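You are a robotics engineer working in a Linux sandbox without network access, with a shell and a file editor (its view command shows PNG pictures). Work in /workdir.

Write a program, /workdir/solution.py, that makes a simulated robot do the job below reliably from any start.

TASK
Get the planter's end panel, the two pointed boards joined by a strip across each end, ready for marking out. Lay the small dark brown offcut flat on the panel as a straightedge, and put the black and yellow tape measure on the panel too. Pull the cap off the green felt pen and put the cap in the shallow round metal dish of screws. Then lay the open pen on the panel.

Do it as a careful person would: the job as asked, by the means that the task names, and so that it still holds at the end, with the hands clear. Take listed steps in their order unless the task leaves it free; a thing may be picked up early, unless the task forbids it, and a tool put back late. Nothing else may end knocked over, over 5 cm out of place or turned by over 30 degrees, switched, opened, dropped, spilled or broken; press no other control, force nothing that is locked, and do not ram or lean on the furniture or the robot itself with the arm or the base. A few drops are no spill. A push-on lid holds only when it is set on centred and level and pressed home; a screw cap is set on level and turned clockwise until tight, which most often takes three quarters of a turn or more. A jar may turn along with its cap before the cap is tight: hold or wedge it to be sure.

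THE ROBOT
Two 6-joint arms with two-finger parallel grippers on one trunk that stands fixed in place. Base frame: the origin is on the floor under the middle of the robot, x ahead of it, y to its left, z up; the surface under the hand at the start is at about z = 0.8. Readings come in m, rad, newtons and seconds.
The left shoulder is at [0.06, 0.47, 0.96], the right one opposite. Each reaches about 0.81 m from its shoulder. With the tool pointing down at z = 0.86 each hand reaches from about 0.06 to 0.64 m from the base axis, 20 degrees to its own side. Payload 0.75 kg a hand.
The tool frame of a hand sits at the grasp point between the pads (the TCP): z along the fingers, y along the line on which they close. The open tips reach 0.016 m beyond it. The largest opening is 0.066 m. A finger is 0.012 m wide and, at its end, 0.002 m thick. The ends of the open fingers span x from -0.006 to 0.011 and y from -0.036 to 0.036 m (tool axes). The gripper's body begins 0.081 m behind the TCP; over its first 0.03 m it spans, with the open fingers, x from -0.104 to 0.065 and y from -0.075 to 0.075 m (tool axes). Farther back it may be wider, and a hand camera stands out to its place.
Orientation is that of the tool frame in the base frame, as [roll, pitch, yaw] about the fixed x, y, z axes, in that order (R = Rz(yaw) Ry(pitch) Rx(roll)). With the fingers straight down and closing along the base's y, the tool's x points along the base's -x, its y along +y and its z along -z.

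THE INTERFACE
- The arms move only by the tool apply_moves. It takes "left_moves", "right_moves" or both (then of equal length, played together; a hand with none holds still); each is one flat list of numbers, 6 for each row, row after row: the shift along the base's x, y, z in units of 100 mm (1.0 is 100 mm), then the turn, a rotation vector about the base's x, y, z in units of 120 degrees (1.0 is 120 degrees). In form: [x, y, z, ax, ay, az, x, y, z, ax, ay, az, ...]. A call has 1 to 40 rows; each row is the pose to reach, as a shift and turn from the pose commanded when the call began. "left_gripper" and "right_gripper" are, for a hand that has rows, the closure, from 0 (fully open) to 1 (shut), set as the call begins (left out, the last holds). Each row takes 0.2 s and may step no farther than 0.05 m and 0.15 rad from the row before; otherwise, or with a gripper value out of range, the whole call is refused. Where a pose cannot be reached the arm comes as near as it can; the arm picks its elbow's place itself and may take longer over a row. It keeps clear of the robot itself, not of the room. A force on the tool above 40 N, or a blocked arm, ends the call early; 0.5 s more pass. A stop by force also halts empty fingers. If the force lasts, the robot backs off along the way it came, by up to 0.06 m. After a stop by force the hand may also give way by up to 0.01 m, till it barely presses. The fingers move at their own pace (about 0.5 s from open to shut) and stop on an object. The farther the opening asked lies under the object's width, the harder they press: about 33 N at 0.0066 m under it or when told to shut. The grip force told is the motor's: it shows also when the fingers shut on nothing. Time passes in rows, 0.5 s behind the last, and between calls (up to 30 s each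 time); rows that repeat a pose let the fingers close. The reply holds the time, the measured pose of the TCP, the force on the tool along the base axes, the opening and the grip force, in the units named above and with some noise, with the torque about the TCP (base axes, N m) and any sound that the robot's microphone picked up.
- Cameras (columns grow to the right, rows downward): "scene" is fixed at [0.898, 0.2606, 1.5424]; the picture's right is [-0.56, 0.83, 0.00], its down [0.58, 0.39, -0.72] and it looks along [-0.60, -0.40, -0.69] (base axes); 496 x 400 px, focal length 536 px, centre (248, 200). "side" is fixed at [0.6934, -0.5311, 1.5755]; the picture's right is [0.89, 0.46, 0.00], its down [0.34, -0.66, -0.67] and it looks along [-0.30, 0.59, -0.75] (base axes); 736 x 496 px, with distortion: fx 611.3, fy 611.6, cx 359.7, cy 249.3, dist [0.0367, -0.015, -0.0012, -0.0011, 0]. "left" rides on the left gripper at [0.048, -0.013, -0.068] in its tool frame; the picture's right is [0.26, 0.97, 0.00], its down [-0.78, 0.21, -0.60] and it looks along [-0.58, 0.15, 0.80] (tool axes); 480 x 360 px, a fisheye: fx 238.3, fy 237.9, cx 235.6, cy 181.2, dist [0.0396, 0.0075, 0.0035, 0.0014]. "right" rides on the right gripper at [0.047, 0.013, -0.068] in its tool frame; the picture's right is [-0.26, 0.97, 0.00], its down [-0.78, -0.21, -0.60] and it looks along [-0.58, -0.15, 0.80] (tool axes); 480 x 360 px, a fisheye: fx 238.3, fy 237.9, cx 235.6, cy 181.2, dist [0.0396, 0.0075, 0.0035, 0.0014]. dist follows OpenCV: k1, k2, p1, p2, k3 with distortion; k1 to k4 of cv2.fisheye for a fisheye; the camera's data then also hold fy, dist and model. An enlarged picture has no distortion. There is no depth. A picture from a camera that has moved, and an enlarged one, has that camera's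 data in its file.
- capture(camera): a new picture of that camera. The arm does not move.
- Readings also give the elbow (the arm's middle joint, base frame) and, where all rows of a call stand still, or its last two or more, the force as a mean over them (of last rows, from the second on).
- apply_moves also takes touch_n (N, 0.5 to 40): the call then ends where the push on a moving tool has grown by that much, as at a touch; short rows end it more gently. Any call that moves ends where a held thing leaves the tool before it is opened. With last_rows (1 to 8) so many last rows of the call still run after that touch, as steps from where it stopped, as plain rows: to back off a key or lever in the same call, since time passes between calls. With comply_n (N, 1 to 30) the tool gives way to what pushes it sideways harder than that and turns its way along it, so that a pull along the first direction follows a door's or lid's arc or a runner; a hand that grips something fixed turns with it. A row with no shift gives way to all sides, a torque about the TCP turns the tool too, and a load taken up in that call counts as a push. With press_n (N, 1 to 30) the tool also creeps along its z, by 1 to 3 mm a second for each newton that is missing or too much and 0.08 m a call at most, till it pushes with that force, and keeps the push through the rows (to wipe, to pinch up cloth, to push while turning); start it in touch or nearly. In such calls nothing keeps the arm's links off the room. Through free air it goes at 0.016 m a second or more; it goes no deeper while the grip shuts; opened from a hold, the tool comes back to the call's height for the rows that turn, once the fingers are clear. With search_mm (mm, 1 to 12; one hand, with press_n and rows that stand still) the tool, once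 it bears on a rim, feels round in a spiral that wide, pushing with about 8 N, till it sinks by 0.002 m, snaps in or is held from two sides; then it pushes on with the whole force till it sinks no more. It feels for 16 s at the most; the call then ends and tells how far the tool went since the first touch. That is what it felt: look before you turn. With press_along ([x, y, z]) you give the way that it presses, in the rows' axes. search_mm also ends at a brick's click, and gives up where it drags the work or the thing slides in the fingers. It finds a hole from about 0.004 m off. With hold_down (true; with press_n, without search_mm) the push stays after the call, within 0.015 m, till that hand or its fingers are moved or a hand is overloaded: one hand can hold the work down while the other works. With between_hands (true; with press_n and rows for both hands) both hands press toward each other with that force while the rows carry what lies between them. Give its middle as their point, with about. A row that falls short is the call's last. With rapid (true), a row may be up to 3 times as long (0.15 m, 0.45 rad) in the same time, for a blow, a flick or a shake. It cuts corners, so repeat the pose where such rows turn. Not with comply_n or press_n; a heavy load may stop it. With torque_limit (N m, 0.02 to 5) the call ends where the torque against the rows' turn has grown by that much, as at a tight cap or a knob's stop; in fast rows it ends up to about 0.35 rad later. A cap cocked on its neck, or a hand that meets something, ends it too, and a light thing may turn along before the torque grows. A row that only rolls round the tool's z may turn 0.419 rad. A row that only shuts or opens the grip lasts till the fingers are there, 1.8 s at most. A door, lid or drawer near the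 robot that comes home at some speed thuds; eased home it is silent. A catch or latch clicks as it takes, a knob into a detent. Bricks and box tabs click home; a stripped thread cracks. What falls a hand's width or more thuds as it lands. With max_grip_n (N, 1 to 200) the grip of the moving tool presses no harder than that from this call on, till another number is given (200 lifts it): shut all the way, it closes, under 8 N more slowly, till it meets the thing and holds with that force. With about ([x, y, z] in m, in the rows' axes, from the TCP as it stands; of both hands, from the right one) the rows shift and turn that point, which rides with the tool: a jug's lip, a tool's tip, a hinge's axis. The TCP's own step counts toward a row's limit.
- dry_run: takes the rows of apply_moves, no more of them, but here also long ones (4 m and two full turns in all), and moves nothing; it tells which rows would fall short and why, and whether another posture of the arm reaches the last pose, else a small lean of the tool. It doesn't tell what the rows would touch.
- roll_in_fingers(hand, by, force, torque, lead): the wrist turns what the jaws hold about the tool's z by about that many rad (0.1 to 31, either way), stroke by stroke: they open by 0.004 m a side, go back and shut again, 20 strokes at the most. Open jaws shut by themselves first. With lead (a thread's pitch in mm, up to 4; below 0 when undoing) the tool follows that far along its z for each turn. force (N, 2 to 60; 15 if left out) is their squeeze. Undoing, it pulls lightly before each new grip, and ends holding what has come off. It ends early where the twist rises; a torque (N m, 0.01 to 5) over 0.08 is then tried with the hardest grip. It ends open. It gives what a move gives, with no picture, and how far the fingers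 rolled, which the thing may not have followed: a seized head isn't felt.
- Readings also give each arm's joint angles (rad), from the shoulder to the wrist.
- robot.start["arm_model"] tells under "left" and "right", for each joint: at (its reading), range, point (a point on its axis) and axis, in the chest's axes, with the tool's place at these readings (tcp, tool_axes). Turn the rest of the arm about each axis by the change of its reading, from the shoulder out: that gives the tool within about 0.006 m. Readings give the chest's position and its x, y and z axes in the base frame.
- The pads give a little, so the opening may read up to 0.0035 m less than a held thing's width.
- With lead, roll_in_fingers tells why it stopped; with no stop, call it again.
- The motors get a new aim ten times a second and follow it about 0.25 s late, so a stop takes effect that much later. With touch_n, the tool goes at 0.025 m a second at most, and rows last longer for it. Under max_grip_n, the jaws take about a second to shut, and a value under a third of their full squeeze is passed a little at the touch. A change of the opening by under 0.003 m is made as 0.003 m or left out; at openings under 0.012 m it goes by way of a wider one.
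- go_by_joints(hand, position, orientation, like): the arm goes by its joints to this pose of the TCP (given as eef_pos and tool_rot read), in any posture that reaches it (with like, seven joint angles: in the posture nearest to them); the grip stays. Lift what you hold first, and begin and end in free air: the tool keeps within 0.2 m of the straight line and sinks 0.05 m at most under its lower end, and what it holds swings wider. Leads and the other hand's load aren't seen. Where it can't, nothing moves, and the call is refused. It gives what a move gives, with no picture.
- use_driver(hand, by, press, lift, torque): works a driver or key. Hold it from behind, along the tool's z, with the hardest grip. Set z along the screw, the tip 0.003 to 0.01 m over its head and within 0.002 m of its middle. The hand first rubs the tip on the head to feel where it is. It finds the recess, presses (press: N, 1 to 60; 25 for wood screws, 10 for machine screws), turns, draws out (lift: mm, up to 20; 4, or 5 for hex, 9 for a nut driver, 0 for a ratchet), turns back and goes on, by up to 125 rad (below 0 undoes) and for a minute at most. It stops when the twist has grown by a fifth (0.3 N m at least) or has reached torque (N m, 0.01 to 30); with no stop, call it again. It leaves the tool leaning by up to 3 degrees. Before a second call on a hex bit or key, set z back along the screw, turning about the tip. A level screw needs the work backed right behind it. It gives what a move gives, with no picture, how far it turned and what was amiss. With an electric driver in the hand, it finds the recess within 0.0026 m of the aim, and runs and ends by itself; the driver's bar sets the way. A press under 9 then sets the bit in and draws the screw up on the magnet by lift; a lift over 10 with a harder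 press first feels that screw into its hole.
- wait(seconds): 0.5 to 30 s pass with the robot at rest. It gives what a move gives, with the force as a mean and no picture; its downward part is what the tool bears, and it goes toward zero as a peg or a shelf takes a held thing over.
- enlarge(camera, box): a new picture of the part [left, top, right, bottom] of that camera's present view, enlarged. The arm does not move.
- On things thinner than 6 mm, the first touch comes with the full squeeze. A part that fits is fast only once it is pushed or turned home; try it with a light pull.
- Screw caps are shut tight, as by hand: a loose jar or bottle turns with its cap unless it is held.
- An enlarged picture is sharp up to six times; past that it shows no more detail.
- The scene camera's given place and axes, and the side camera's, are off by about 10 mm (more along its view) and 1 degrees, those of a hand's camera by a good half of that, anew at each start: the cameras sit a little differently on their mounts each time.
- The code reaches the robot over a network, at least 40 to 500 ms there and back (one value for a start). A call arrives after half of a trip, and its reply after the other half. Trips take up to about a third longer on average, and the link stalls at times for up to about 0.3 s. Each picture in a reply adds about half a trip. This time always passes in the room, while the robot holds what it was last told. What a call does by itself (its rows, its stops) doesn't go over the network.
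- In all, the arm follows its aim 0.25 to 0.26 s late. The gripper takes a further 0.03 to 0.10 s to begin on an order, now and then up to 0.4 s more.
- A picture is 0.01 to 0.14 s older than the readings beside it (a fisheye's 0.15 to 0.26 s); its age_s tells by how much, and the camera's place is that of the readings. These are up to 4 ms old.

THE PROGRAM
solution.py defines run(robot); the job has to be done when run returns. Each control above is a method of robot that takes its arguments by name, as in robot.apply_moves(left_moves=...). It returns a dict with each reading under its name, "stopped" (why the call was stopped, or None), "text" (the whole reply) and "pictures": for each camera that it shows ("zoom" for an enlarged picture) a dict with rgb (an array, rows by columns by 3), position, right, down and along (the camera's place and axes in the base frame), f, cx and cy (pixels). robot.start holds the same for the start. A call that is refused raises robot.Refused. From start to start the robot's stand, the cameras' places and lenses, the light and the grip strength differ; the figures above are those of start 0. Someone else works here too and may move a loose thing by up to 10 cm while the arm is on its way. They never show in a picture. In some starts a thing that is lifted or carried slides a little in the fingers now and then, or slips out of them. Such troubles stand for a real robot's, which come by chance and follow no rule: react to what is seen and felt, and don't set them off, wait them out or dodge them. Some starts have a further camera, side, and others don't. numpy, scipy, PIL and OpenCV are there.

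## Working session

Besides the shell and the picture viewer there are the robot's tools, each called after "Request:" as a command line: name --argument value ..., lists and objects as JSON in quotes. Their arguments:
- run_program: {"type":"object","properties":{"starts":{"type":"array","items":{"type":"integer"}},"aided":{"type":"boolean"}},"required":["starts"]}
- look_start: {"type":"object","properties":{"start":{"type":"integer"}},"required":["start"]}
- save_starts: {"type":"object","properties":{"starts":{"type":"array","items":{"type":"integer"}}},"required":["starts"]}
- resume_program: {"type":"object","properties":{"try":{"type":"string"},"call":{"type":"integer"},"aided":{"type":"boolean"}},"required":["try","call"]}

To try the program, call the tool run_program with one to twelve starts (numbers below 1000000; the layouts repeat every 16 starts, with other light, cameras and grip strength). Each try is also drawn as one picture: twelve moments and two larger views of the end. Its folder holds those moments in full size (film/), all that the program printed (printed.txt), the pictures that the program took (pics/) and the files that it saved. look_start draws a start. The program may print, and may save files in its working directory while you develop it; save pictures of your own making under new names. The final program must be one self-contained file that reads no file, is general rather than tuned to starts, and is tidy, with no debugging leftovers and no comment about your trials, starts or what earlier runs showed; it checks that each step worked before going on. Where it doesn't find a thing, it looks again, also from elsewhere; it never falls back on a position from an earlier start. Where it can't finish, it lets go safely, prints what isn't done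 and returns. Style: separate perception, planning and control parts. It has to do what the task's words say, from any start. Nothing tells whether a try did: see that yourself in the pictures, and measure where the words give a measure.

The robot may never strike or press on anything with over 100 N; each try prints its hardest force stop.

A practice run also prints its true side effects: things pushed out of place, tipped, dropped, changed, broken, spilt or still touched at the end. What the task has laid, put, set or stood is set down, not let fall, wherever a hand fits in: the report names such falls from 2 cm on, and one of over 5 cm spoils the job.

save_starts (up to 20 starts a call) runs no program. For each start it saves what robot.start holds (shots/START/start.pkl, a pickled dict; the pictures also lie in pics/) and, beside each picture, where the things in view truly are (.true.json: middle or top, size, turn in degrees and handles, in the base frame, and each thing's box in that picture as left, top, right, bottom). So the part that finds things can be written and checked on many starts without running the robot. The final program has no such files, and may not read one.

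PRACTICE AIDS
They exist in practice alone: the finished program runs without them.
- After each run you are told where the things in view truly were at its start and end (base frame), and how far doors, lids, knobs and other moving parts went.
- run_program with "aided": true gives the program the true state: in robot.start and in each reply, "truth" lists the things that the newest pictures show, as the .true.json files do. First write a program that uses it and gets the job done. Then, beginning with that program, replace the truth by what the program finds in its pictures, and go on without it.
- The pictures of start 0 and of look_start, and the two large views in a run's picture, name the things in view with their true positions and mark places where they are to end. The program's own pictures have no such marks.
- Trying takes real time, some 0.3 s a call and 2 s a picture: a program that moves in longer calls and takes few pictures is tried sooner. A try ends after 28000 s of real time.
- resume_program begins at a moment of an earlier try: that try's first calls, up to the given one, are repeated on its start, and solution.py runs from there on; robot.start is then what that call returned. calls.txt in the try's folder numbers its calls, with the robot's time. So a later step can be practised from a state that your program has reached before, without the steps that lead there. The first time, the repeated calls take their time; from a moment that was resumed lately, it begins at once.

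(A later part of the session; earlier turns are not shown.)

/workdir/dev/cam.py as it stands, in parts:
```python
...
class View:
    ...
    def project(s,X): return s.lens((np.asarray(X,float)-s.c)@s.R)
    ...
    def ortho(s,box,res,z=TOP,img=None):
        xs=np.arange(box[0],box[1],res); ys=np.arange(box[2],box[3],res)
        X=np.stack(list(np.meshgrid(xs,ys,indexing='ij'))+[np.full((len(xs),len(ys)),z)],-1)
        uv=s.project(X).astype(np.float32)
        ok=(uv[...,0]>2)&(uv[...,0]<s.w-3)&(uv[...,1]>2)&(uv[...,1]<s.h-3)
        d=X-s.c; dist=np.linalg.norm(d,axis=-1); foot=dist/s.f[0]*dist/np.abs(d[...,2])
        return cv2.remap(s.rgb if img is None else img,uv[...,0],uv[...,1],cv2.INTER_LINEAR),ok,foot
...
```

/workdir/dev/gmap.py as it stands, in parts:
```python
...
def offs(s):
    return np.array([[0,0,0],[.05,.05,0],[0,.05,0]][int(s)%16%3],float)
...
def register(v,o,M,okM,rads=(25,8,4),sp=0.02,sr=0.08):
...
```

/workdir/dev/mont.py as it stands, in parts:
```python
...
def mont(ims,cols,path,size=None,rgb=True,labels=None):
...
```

```bash
cd /workdir/dev && cat > t2.py <<'E'
from gmap import *; from mont import mont
M,okM,P=pickle.load(open('map0.pkl','rb'))
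V=[]
for c,R,s,cam in P:
    v=View(pickle.load(open(f'/workdir/shots/{s}/start.pkl','rb'))['pictures'][cam]); v.c,v.R=c,R; V.append((v,offs(s)))
def avg(box,res,z):
    S=[]
    for v,o in V:
        im,ok,_=v.ortho(np.array(box)+[o[0],o[0],o[1],o[1]]+[0,-1e-6,0,-1e-6],res,z); im=im.astype(np.float32); im[~ok]=np.nan; S.append(im)
    im=np.nanmedian(S,0).astype(np.uint8).copy()
    return im
def grid(im,box,res,st=0.01):
    for x in np.arange(np.ceil(box[0]/st-1e-6)*st,box[1],st):
        for y in np.arange(np.ceil(box[2]/st-1e-6)*st,box[3],st):
            cv2.circle(im,(int(round((y-box[2])/res)),int(round((x-box[0])/res))),1,(255,0,0) if abs(x*20-round(x*20))<1e-3 and abs(y*20-round(y*20))<1e-3 else (0,0,255),-1)
    return im
ims=[]
for box,res,z in(([0.30,0.74,-0.19,0.05],0.0005,0.822),([0.30,0.74,-0.19,0.05],0.0005,0.837),([0.22,0.56,0.03,0.31],0.0004,0.815)):
    ims.append(grid(avg(box,res,z),box,res))
mont(ims,3,'/workdir/pics/a.png')
for s in (0,1,5):
    L=pickle.load(open(f'/workdir/runs/004_start{s}/log.pkl','rb'))['log']; o=offs(s); out=[]
    for i,l in enumerate(L):
        if l['cam'] not in('left','right') or i>22: continue
        v=View(l['pic']); n,r=register(v,o,M,okM,(25,10,5,3))
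        h=l['cam']; p=np.array(l['read'][h+'_eef_pos']); E=v.R@v.R0.T
        dt=v.c+E@(p-v.c0)-p
        Rt=Rot.from_euler('xyz',l['read'][h+'_tool_rot']).as_matrix()
        print(s,i,h,n,round(r,2),'dTCP',np.round(dt*1000,1),'rot',np.round(Rot.from_matrix(E).as_rotvec(degrees=True),1),'tool',np.round(Rt.T@dt*1000,1),np.round(Rt.T@Rot.from_matrix(E).as_rotvec(degrees=True),1))
        out.append((i,n,r,v.c,v.R))
    pickle.dump(out,open(f'true_{s}.pkl','wb'))
E
python3 t2.py 2>&1 | grep -v Warn
```

```text
0 2 left 540 0.33 dTCP [ 5.9  1.7 -2.5] rot [-2.2  0.9 -1.3] tool [-5.8  1.7  2.6] [2.3 0.9 1.3]
0 3 left 436 0.27 dTCP [ 6.4  2.3 -3. ] rot [-2.1  1.2 -1.3] tool [-6.4  2.2  3. ] [2.1 1.2 1.3]
0 4 left 309 0.26 dTCP [ 7.   1.8 -3. ] rot [-2.5  0.6 -1.1] tool [-7.   1.8  3. ] [2.5 0.6 1. ]
0 5 left 69 0.24 dTCP [ 4.4 -7.   2.5] rot [-2.8  0.5 -0.9] tool [-7.4  4.5  0. ] [ 0.7 -2.8  0.6]
0 6 left 127 0.37 dTCP [ 8.2 -3.5  2.4] rot [-1.6  0.7 -0.8] tool [-7.4  5.4  1.4] [ 1.6 -1.   0. ]
0 7 left 83 0.27 dTCP [ 5.7 -7.6  4.9] rot [-2.5  0.2 -0.3] tool [-9.1  5.6 -0.4] [ 0.4 -2.5  0.2]
0 8 left 145 0.29 dTCP [ 1.5 -6.  -2.2] rot [-2.3  1.9 -1. ] tool [-6.   1.5  2.1] [ 1.9 -2.3  1. ]
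0 9 left 217 0.33 dTCP [ 6.2  1.7 -2.8] rot [-1.6  1.1 -0.3] tool [-6.2  1.7  2.8] [1.6 1.1 0.3]
0 10 left 159 0.29 dTCP [ 8.6  7.4 -1.7] rot [0.1 0.9 0.3] tool [-6.5  7.5  5.7] [-0.3  0.9 -0.3]
0 11 left 294 0.23 dTCP [-2.4  6.  -2.5] rot [-1.3  1.3 -0.7] tool [-6.   2.4  2.4] [-1.4  1.2  0.6]
0 12 left 348 0.31 dTCP [ 6.   1.5 -2.9] rot [-2.   1.  -0.5] tool [-6.   1.5  2.9] [2.  0.9 0.5]
0 13 left 307 0.29 dTCP [ 6.2  1.6 -2.8] rot [-2.1  0.9 -0.5] tool [-6.2  1.6  2.8] [2.1 0.9 0.5]
0 14 left 277 0.29 dTCP [ 6.   1.4 -2.8] rot [-2.1  0.9 -0.5] tool [-6.   1.4  2.8] [2.1 0.9 0.5]
0 15 left 239 0.22 dTCP [ 6.   1.3 -2.9] rot [-2.   0.9 -0.6] tool [-6.   1.3  2.9] [2.  0.9 0.6]
0 16 right 708 0.28 dTCP [ 2.3  4.4 -4.1] rot [ 1.  -2.4  0.1] tool [-2.3  4.4  4.1] [-1.  -2.4 -0.1]
0 17 right 382 0.27 dTCP [ 2.3  4.4 -4.4] rot [ 0.9 -2.4  0.2] tool [-2.3  4.4  4.4] [-0.9 -2.4 -0.2]
0 18 right 289 0.32 dTCP [ 1.7  6.3 -0.7] rot [ 1.4 -2.   0.9] tool [-1.3  6.3  1.3] [-1.6 -2.  -0.4]
0 19 right 199 0.36 dTCP [-0.8  8.7  1.1] rot [ 1.5 -2.3  0.1] tool [-5.4  6.7  1.9] [ 0.4 -2.7 -0.4]
0 20 right 226 0.31 dTCP [-3.1  8.2  0.2] rot [ 1.6 -2.  -1. ] tool [-6.8  3.1  4.6] [ 2.2 -1.6 -0.4]
0 21 right 191 0.32 dTCP [-4.   9.1 -5. ] rot [ 2.  -1.8  0.1] tool [-9.1  4.   5. ] [ 1.8 -2.  -0.1]
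0 22 right 65 0.36 dTCP [-1.8  1.1 -4.8] rot [ 1.7 -1.4  0.1] tool [-0.3 -2.   4.8] [ 0.2  2.2 -0.2]
1 2 left 549 0.3 dTCP [-11.8   2.9  10.6] rot [-0.4 -1.   1.4] tool [ 11.8   2.9 -10.7] [ 0.4 -1.  -1.4]
1 3 left 419 0.25 dTCP [-12.8   1.5  10.5] rot [-0.7 -0.9  1.4] tool [ 12.8   1.6 -10.4] [ 0.7 -0.9 -1.4]
1 4 left 416 0.27 dTCP [-10.8   3.4  10.3] rot [-0.2 -1.2  1.4] tool [ 10.8   3.4 -10.3] [ 0.2 -1.2 -1.4]
1 5 left 105 0.27 dTCP [ 4.7 11.2  7.4] rot [-0.5 -1.4  2.2] tool [  8.    4.6 -10.8] [-2.1 -0.5 -1.6]
1 6 left 142 0.37 dTCP [-4.8 10.3  7.6] rot [-1.2 -0.9  1.9] tool [  6.1   0.9 -12.2] [-1.1 -1.5 -1.6]
1 7 left 74 0.33 dTCP [ 5.1 11.6  5.2] rot [-0.4 -1.5  2.5] tool [  7.4   5.  -10.3] [-2.6 -0.5 -1.4]
1 8 left 203 0.3 dTCP [ 3.5  5.3 11. ] rot [-1.2 -1.9  1. ] tool [  5.4   3.5 -11. ] [-1.9 -1.2 -1. ]
1 9 left 147 0.32 dTCP [-12.6   1.   10.1] rot [-0.7 -0.7  1.4] tool [ 12.6   1.1 -10.1] [ 0.7 -0.7 -1.4]
1 10 left 166 0.27 dTCP [-20.3  -0.5   3.8] rot [-1.9  0.6  0.7] tool [ 15.6  -0.6 -13.6] [ 1.3  0.6 -1.6]
1 11 left 216 0.23 dTCP [ -8.1 -15.3  11.3] rot [-2.  -0.5  1.4] tool [ 15.3   8.2 -11.3] [ 0.5  2.  -1.4]
1 12 left 341 0.31 dTCP [-11.3   2.3  10.5] rot [-0.5 -0.9  1.4] tool [ 11.4   2.2 -10.4] [ 0.5 -0.9 -1.4]
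1 13 left 315 0.29 dTCP [-11.6   2.4  10.6] rot [-0.5 -0.9  1.4] tool [ 11.6   2.4 -10.6] [ 0.5 -0.9 -1.4]
1 14 left 283 0.29 dTCP [-11.6   2.3  10.7] rot [-0.5 -0.9  1.4] tool [ 11.6   2.3 -10.7] [ 0.5 -0.9 -1.4]
1 15 left 290 0.25 dTCP [-11.9   2.3  10.6] rot [-0.5 -0.9  1.4] tool [ 11.9   2.3 -10.5] [ 0.5 -0.9 -1.4]
1 16 right 664 0.3 dTCP [-8.2 -1.7  1.8] rot [1.1 2.5 0.1] tool [ 8.2 -1.7 -1.8] [-1.1  2.5 -0.1]
1 17 right 445 0.25 dTCP [-7.5 -2.2  1.5] rot [ 1.1  2.5 -0.2] tool [ 7.5 -2.1 -1.6] [-1.1  2.5  0.2]
1 18 right 330 0.28 dTCP [-6.6 -6.  -4.3] rot [ 0.2  2.2 -0.9] tool [ 7.7 -6.   1.8] [0.1 2.2 0.9]
1 19 right 226 0.39 dTCP [ -4.4 -11.6  -6.8] rot [ 0.2  2.5 -0.1] tool [13.2 -5.1  0.2] [-1.6  1.6  1. ]
1 20 right 170 0.32 dTCP [  0.1 -14.2  -3.7] rot [0.4 2.7 0.9] tool [13.7  0.  -5.1] [-2.8 -0.4  0.8]
1 21 right 167 0.42 dTCP [ -2.2 -17.    1.5] rot [-0.3  3.5  0.2] tool [17.   2.2 -1.5] [-3.5  0.3 -0.2]
1 22 right 107 0.41 dTCP [ 9.7 -6.6  0.4] rot [-1.   3.  -0.2] tool [ 2.2 11.5 -0.5] [ 1.4 -2.9  0.1]
5 2 left 554 0.28 dTCP [ 4.3  7.9 -3.1] rot [-3.9  5.9  1.6] tool [-4.2  7.9  3.2] [ 3.9  5.9 -1.6]
5 3 left 431 0.27 dTCP [ 6.4 10.9 -2.4] rot [-3.   6.4  1.6] tool [-6.4 10.9  2.4] [ 3.   6.4 -1.6]
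5 4 left 293 0.23 dTCP [ 6.4  7.1 -3.8] rot [-4.5  5.4  2. ] tool [-6.4  7.1  3.8] [ 4.5  5.4 -2.1]
5 5 left 75 0.25 dTCP [ 8.8 -3.8  5.1] rot [-3.4  5.1  1.4] tool [-5.4  8.7 -3.6] [ 4.3 -3.4 -3. ]
5 6 left 232 0.28 dTCP [15.5  4.8 -0. ] rot [-1.6  6.3  1.6] tool [-3.1 15.8  1.8] [ 4.6  1.7 -4.5]
5 7 left 28 0.94 dTCP [ 11.8 -11.3   9.9] rot [-0.4  5.3  1.7] tool [-14.7  11.8  -2.9] [ 3.7 -0.5 -4.1]
5 8 left 179 0.34 dTCP [ 4.6  1.2 -1.5] rot [-1.6  6.1  2.3] tool [1.2 4.6 1.5] [ 6.1 -1.6 -2.3]
5 9 left 212 0.28 dTCP [ 6.9  9.4 -3.4] rot [-2.1  6.   3.8] tool [-6.9  9.4  3.5] [ 2.1  6.1 -3.8]
5 10 left 156 0.23 dTCP [18.  24.8 -5.4] rot [-0.1  3.8  6.2] tool [-12.7  24.9  13.6] [-3.   3.8 -5.4]
5 11 left 282 0.2 dTCP [-3.5 10.8 -2.1] rot [-3.1  5.2  3.1] tool [-10.8   3.4   2.1] [-5.2  3.  -3.1]
5 12 left 330 0.27 dTCP [ 5.7  7.2 -3.6] rot [-3.3  5.9  3.3] tool [-5.7  7.2  3.6] [ 3.3  5.9 -3.3]
5 13 left 294 0.29 dTCP [ 5.9  7.4 -3.8] rot [-3.2  5.9  3.3] tool [-5.9  7.4  3.8] [ 3.2  5.9 -3.3]
5 14 left 253 0.29 dTCP [ 5.7  7.4 -4. ] rot [-3.3  5.9  3.3] tool [-5.7  7.4  3.9] [ 3.2  5.9 -3.3]
5 15 left 211 0.2 dTCP [ 5.6  7.2 -3.8] rot [-3.2  5.8  3.2] tool [-5.6  7.2  3.8] [ 3.2  5.8 -3.2]
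5 16 right 685 0.25 dTCP [ 3.9 -3.5  2.7] rot [-3.7 -2.1  1.3] tool [-3.9 -3.5 -2.7] [ 3.7 -2.1 -1.4]
5 17 right 463 0.24 dTCP [ 3.  -3.1  1.7] rot [-3.6 -1.9  2. ] tool [-3.  -3.1 -1.7] [ 3.6 -1.9 -2. ]
5 18 right 364 0.26 dTCP [0.9 1.3 4.3] rot [-3.1 -2.1  2.7] tool [-2.3  1.3 -3.7] [ 2.  -2.  -3.6]
5 19 right 222 0.34 dTCP [-1.2  1.9 -0.3] rot [-3.3 -2.6  2. ] tool [-0.3  2.2  0.5] [ 2.6  0.5 -3.8]
5 20 right 192 0.29 dTCP [-1.6  0.9 -7. ] rot [-3.1 -3.1  2. ] tool [3.3 1.5 6.3] [ 1.5  3.1 -3.4]
5 21 right 208 0.3 dTCP [ 4.3  2.6 -0.7] rot [-3.2 -3.6  1.3] tool [-2.5 -4.3  0.7] [ 3.6  3.2 -1.3]
5 22 right 104 0.35 dTCP [ 0.5  0.6 -0.2] rot [-2.6 -3.4  2.1] tool [ 0.8 -0.1  0.2] [-4.4  0.6 -1.9]
```

View /workdir/pics/a.png

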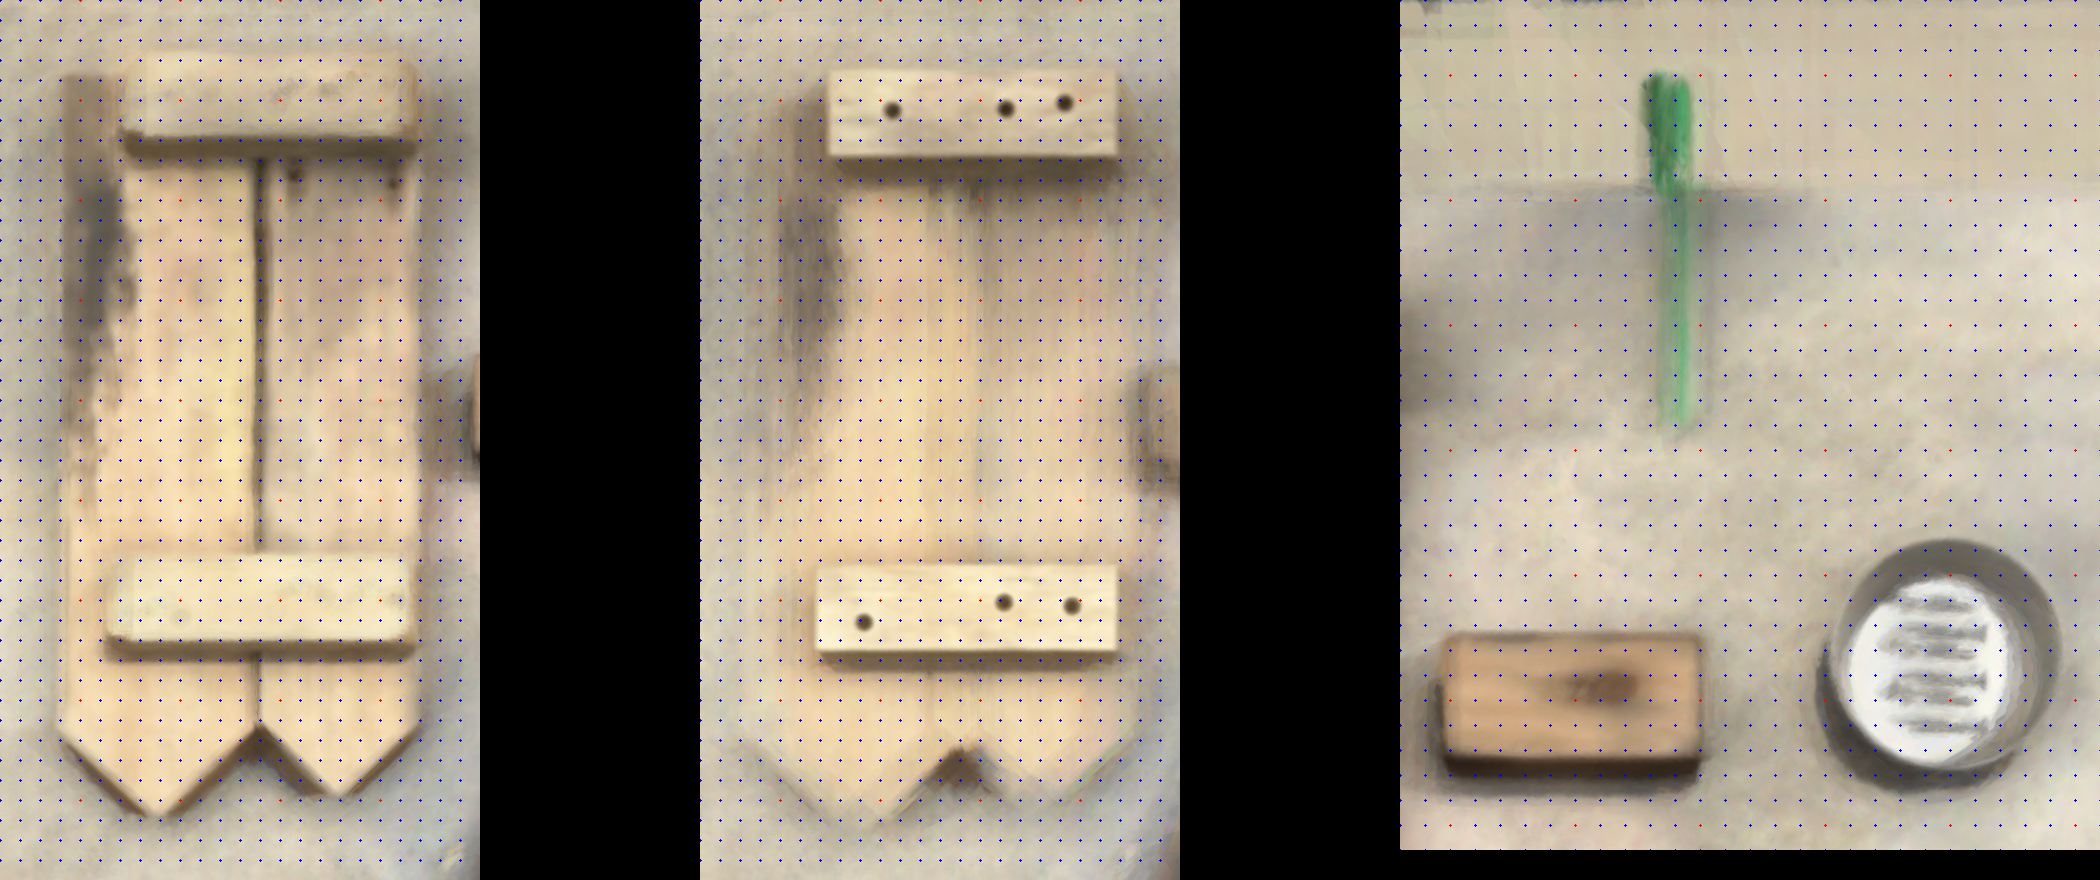

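```bash
cd /workdir/dev && cat > kin.py <<'E'
from cam import *
J=[0,1,3,4,5,6]
class Arm:
    def __init__(s,st,h):
        m=st['arm_model'][h]; o=np.array(st['chest position'])
        s.q0=np.array(m['at'])[J]; s.pt=np.array(m['point'])[J]+o; s.ax=np.array(m['axis'])[J]; s.ax/=np.linalg.norm(s.ax,axis=1,keepdims=True)
        s.rng=np.array(m['range'])[J]; s.tcp=np.array(m['tcp'])+o; s.R=Rot.from_matrix(np.array(m['tool_axes']).T).as_matrix()
    def fk(s,q):
        R=np.eye(3); t=np.zeros(3); P=[];A=[]
        for a,p,d in zip(s.ax,s.pt,q-s.q0):
            P.append(R@p+t); A.append(R@a)
            Q=cv2.Rodrigues(a*d)[0]; t=t+R@(p-Q@p); R=R@Q
        return R@s.tcp+t,R@s.R,np.array(P),np.array(A)
E
cat > t3.py <<'E'
from kin import *
np.set_printoptions(suppress=True,linewidth=200,precision=1)
for s in (0,1,5):
    D=pickle.load(open(f'/workdir/runs/004_start{s}/log.pkl','rb')); L=D['log']; T=pickle.load(open(f'true_{s}.pkl','rb'))
    for h in('left','right'):
        arm=Arm(D['start'],h); obs=[]
        for i,n,r,c,R in T:
            if L[i]['cam']!=h or n<50 or i in(13,14,15): continue
            v=View(L[i]['pic']); rd=L[i]['read']; q=np.array(rd[h+'_joint angles'])[J]
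            p=np.array(rd[h+'_eef_pos']); Rt=Rot.from_euler('xyz',rd[h+'_tool_rot']).as_matrix()
            f=arm.fk(q)
            obs.append((q,p,Rt,v.c0,v.R0,c,R,f))
        print(s,h,'fk err',np.abs([o[7][0]-o[1] for o in obs]).max(0)*1000)
        def res(x,mode):
            out=[]
            for q,p,Rt,c0,R0,c,R,f in obs:
                g=np.array([np.cross(f[0]-0.1*f[1][:,2]-P,[0,0,-1])@A for P,A in zip(f[2],f[3])])
                dq=x[:6]+(x[18:24]*g if mode>=2 else 0)
                p1,R1,_,_=arm.fk(q+dq)
                if mode>=1:
                    B=cv2.Rodrigues(x[15:18])[0]; p1=B@(p1-arm.pt[1])+arm.pt[1]+x[12:15]; R1=B@R1
                ct=f[1].T@(c0-p)+x[6:9]; Rc=cv2.Rodrigues(x[9:12])[0]@f[1].T@R0
                out+=[(p1+p-f[0]+R1@ct-c)*1000,Rot.from_matrix(R1@Rc@R.T).as_rotvec(degrees=True)*3]
            return np.r_[np.concatenate(out),x/np.array([.08]*6+[.004]*3+[.008]*3+[.01]*3+[.01]*3+[.1]*6)]
        for mode in(0,1,2):
            x=least_squares(res,np.zeros(24),args=(mode,)).x; e=res(x,mode)[:-24].reshape(-1,6)
            print('  ',mode,'rms',np.sqrt((e**2).mean(0))/[1,1,1,3,3,3],'dq',np.degrees(x[:6]),'cam',x[6:9]*1000,np.degrees(x[9:12]),'base',x[12:15]*1000,np.degrees(x[15:18]),'sag',np.degrees(x[18:]))
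E
python3 t3.py
```

```text
0 left fk err [0.4 0.6 1. ]
   0 rms [0.4 0.4 0.3 0.1 0.1 0. ] dq [-1.  -0.1 -0.1  2.6  0.2 -2.8] cam [-6.2  2.2  4.2] [ 0.2 -0.5  0. ] base [0. 0. 0.] [0. 0. 0.] sag [0. 0. 0. 0. 0. 0.]
   1 rms [0.2 0.3 0.2 0.1 0.  0. ] dq [-0.7  0.1 -0.3  2.4  0.3 -2.4] cam [-5.9  2.2  4.6] [ 0.1 -0.5  0. ] base [ 1.1  2.3 -0. ] [-0.2  0.   0. ] sag [0. 0. 0. 0. 0. 0.]
   2 rms [0.2 0.2 0.2 0.1 0.  0. ] dq [-0.7 -0.2  0.1  2.4  0.4 -2.4] cam [-5.9  2.2  4.2] [ 0.1 -0.4  0. ] base [ 1.   2.2 -0.9] [-0.2  0.1  0. ] sag [ 0.   0.4 -1.3 -2.2 -0.2 -0. ]
0 right fk err [0.6 0.4 0.7]
   0 rms [0.7 1.  1.1 0.1 0.1 0.1] dq [ 0.6 -1.2  1.9 -0.3 -3.   0.5] cam [-2.4  1.5  5.2] [ 0.2 -0.3 -0. ] base [0. 0. 0.] [0. 0. 0.] sag [0. 0. 0. 0. 0. 0.]
   1 rms [0.4 0.5 0.3 0.1 0.1 0. ] dq [-0.2  0.3 -0.3 -0.3 -2.4 -0.3] cam [-2.6  2.3  4.2] [ 0.1 -0.2 -0. ] base [-10.2  -0.5  -0.2] [ 0.1  0.  -0. ] sag [0. 0. 0. 0. 0. 0.]
   2 rms [0.4 0.5 0.2 0.  0.1 0. ] dq [-0.2 -0.6  0.1 -0.4 -2.4 -0.2] cam [-2.8  2.3  3.9] [ 0.1 -0.2 -0. ] base [-9.4  0.1 -1.5] [ 0.2  0.1 -0. ] sag [ 0.   1.3 -0.7 -1.6 -0.8  0. ]
1 left fk err [0.9 0.5 0.8]
   0 rms [0.6 1.3 0.7 0.1 0.1 0.1] dq [ 0.4 -0.9  1.   0.2 -2.   1.6] cam [10.5  4.9 -9.1] [-0.8  0.3 -0.1] base [0. 0. 0.] [0. 0. 0.] sag [0. 0. 0. 0. 0. 0.]
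   1 rms [0.3 0.3 0.3 0.1 0.1 0.1] dq [ 0.1  0.2 -0.3  0.1 -1.8  1.3] cam [ 9.8  5.1 -8.4] [-0.7  0.4 -0.1] base [-6.8  1.4  2.5] [-0.1  0.1 -0. ] sag [0. 0. 0. 0. 0. 0.]
   2 rms [0.3 0.3 0.3 0.1 0.1 0.1] dq [ 0.1  0.5 -0.5  0.1 -1.8  1.3] cam [ 9.8  5.1 -8.2] [-0.7  0.4 -0.1] base [-7.1  1.7  3.2] [-0.1  0.1 -0. ] sag [-0.  -0.4  0.4 -0.   0.3 -0. ]
1 right fk err [0.3 0.6 0.6]
   0 rms [0.4 0.6 0.3 0.2 0.1 0.1] dq [-1.6  0.5 -0.7  2.1  2.4 -2. ] cam [ 7.4  4.6 -1.5] [-0.7 -0.4 -0. ] base [0. 0. 0.] [0. 0. 0.] sag [0. 0. 0. 0. 0. 0.]
   1 rms [0.2 0.2 0.3 0.1 0.  0.1] dq [-0.9  0.   0.1  2.1  2.2 -1.3] cam [ 7.9  3.8 -0.9] [-0.5 -0.4 -0. ] base [ 6.3 -2.8 -0.1] [ 0. -0. -0.] sag [0. 0. 0. 0. 0. 0.]
   2 rms [0.2 0.2 0.2 0.1 0.  0.1] dq [-0.8 -0.6  0.3  2.1  2.2 -1.2] cam [ 7.8  3.8 -1.1] [-0.5 -0.4 -0. ] base [ 6.9 -2.4 -1. ] [ 0.1 -0.  -0. ] sag [-0.   0.9 -0.3 -0.3 -1.4  0. ]
5 left fk err [0.7 0.5 0.5]
   0 rms [1.1 1.7 0.7 0.3 0.2 0.2] dq [-3.   0.6 -1.6  5.7  3.7 -2.1] cam [-9.   4.   5.7] [0.6 0.7 0. ] base [0. 0. 0.] [0. 0. 0.] sag [0. 0. 0. 0. 0. 0.]
   1 rms [0.2 0.3 0.2 0.1 0.  0. ] dq [-1.6 -0.3 -0.5  5.3  3.5 -0.8] cam [-6.9  3.9  6. ] [ 0.3  0.6 -0. ] base [10.8  4.5 -1.8] [-0.4  0.3  0. ] sag [0. 0. 0. 0. 0. 0.]
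   2 rms [0.1 0.3 0.2 0.1 0.  0. ] dq [-1.6 -0.7 -0.2  5.3  3.6 -0.7] cam [-6.9  3.8  5.6] [ 0.3  0.6 -0. ] base [10.9  4.3 -3. ] [-0.4  0.4  0. ] sag [-0.   0.6 -1.3 -0.6 -0.8  0. ]
5 right fk err [0.4 0.6 0.7]
   0 rms [0.8 0.7 0.8 0.2 0.1 0.1] dq [ 1.6  0.7 -0.3 -4.5 -0.2  1. ] cam [-1.1 -2.8 -4.3] [0.1 0.3 0. ] base [0. 0. 0.] [0. 0. 0.] sag [0. 0. 0. 0. 0. 0.]
   1 rms [0.2 0.2 0.3 0.1 0.  0. ] dq [ 0.9  0.9 -0.3 -4.  -0.3  0.2] cam [-1.5 -2.1 -3.9] [-0.   0.3  0. ] base [-3.7  2.6  1.3] [-0.3 -0.4  0. ] sag [0. 0. 0. 0. 0. 0.]
   2 rms [0.2 0.2 0.3 0.1 0.  0. ] dq [ 0.9  0.3 -0.2 -4.1 -0.3  0.2] cam [-1.7 -2.1 -3.9] [0.  0.3 0. ] base [-3.1  3.   0.6] [-0.2 -0.4  0. ] sag [-0.   0.9  0.3  0.5 -0.4 -0. ]
```

```bash
cd /workdir/dev && cat > t4.py <<'E'
from kin import *; from mont import mont
np.set_printoptions(suppress=True,linewidth=200,precision=1)
CAM={(0,'left'):[-5.9,2.2,4.6,0.1,-0.5,0],(0,'right'):[-2.6,2.3,4.2,0.1,-0.2,0],(1,'left'):[9.8,5.1,-8.4,-0.7,0.4,-0.1],(1,'right'):[7.9,3.8,-0.9,-0.5,-0.4,0],(5,'left'):[-6.9,3.9,6.,0.3,0.6,0],(5,'right'):[-1.5,-2.1,-3.9,0,0.3,0]}
ims=[];VS=[]
for (s,h),x in CAM.items():
    L=pickle.load(open(f'/workdir/runs/004_start{s}/log.pkl','rb'))['log']
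    for i in ((12,13,14,15) if h=='left' else (17,24,25,26)):
        v=View(L[i]['pic']); rd=L[i]['read']; p=np.array(rd[h+'_eef_pos']); Rt=Rot.from_euler('xyz',rd[h+'_tool_rot']).as_matrix()
        v.c=Rt.T@(v.c0-p)+np.array(x[:3])/1000; v.R=Rot.from_rotvec(x[3:],degrees=True).as_matrix()@Rt.T@v.R0; w=rd[h+'_width']
        VS.append((v,w))
        if i in(12,17,14,25):
            im=cv2.resize(v.rgb[90:210,130:330],None,fx=2.4,fy=2.4,interpolation=cv2.INTER_CUBIC); im=(255*(im/255.)**0.6).astype(np.uint8)
            for sg in(-1,1):
                for X,c in(([0.011,sg*w/2,0.016],(255,0,0)),([-0.006,sg*w/2,0.016],(0,0,255)),([0,sg*w/2,0],(0,255,0))):
                    u=(v.project(X)-[130,90]+0.5)*2.4-0.5; cv2.circle(im,tuple(np.round(u).astype(int)),2,c,-1)
            ims.append(im)
pickle.dump(VS,open('fingerviews.pkl','wb')); print([round(w,4) for v,w in VS[:8]])
mont(ims,4,'/workdir/pics/a.png')
# board heights by plane sweep
from gmap import offs
M,okM,P=pickle.load(open('map0.pkl','rb')); V=[]
for c,R,s,cam in P:
    v=View(pickle.load(open(f'/workdir/shots/{s}/start.pkl','rb'))['pictures'][cam]); v.c,v.R=c,R; V.append((v,offs(s)))
for name,box in(('right board',[.40,.56,-.155,-.07]),('left board',[.40,.56,-.05,.01]),('near strip',[.34,.375,-.12,.01]),('far strip',[.585,.62,-.125,.01]),('offcut',[.48,.52,.055,.145]),('dish',[.455,.505,.23,.27])):
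    sc=[];zs=np.arange(0.8,0.845,0.001)
    for z in zs:
        S=[]
        for v,o in V:
            im,ok,_=v.ortho(np.array(box)+[o[0],o[0]-1e-6,o[1],o[1]-1e-6],0.001,z)
            if not ok.all(): continue
            g=im.mean(-1); g=g-cv2.GaussianBlur(g,(0,0),4); S.append(g/(g.std()+1e-3))
        sc.append(np.mean(S,0).std())
    print(name,zs[np.argmax(sc)].round(3),round(max(sc),2))
E
python3 t4.py
```

```text
[0.0659, 0.0441, 0.0221, 0.0, 0.0659, 0.0441, 0.0221, 0.0]
right board 0.818 0.96
left board 0.819 0.9
near strip 0.837 0.94
far strip 0.837 0.97
offcut 0.821 0.97
dish 0.807 0.59
```

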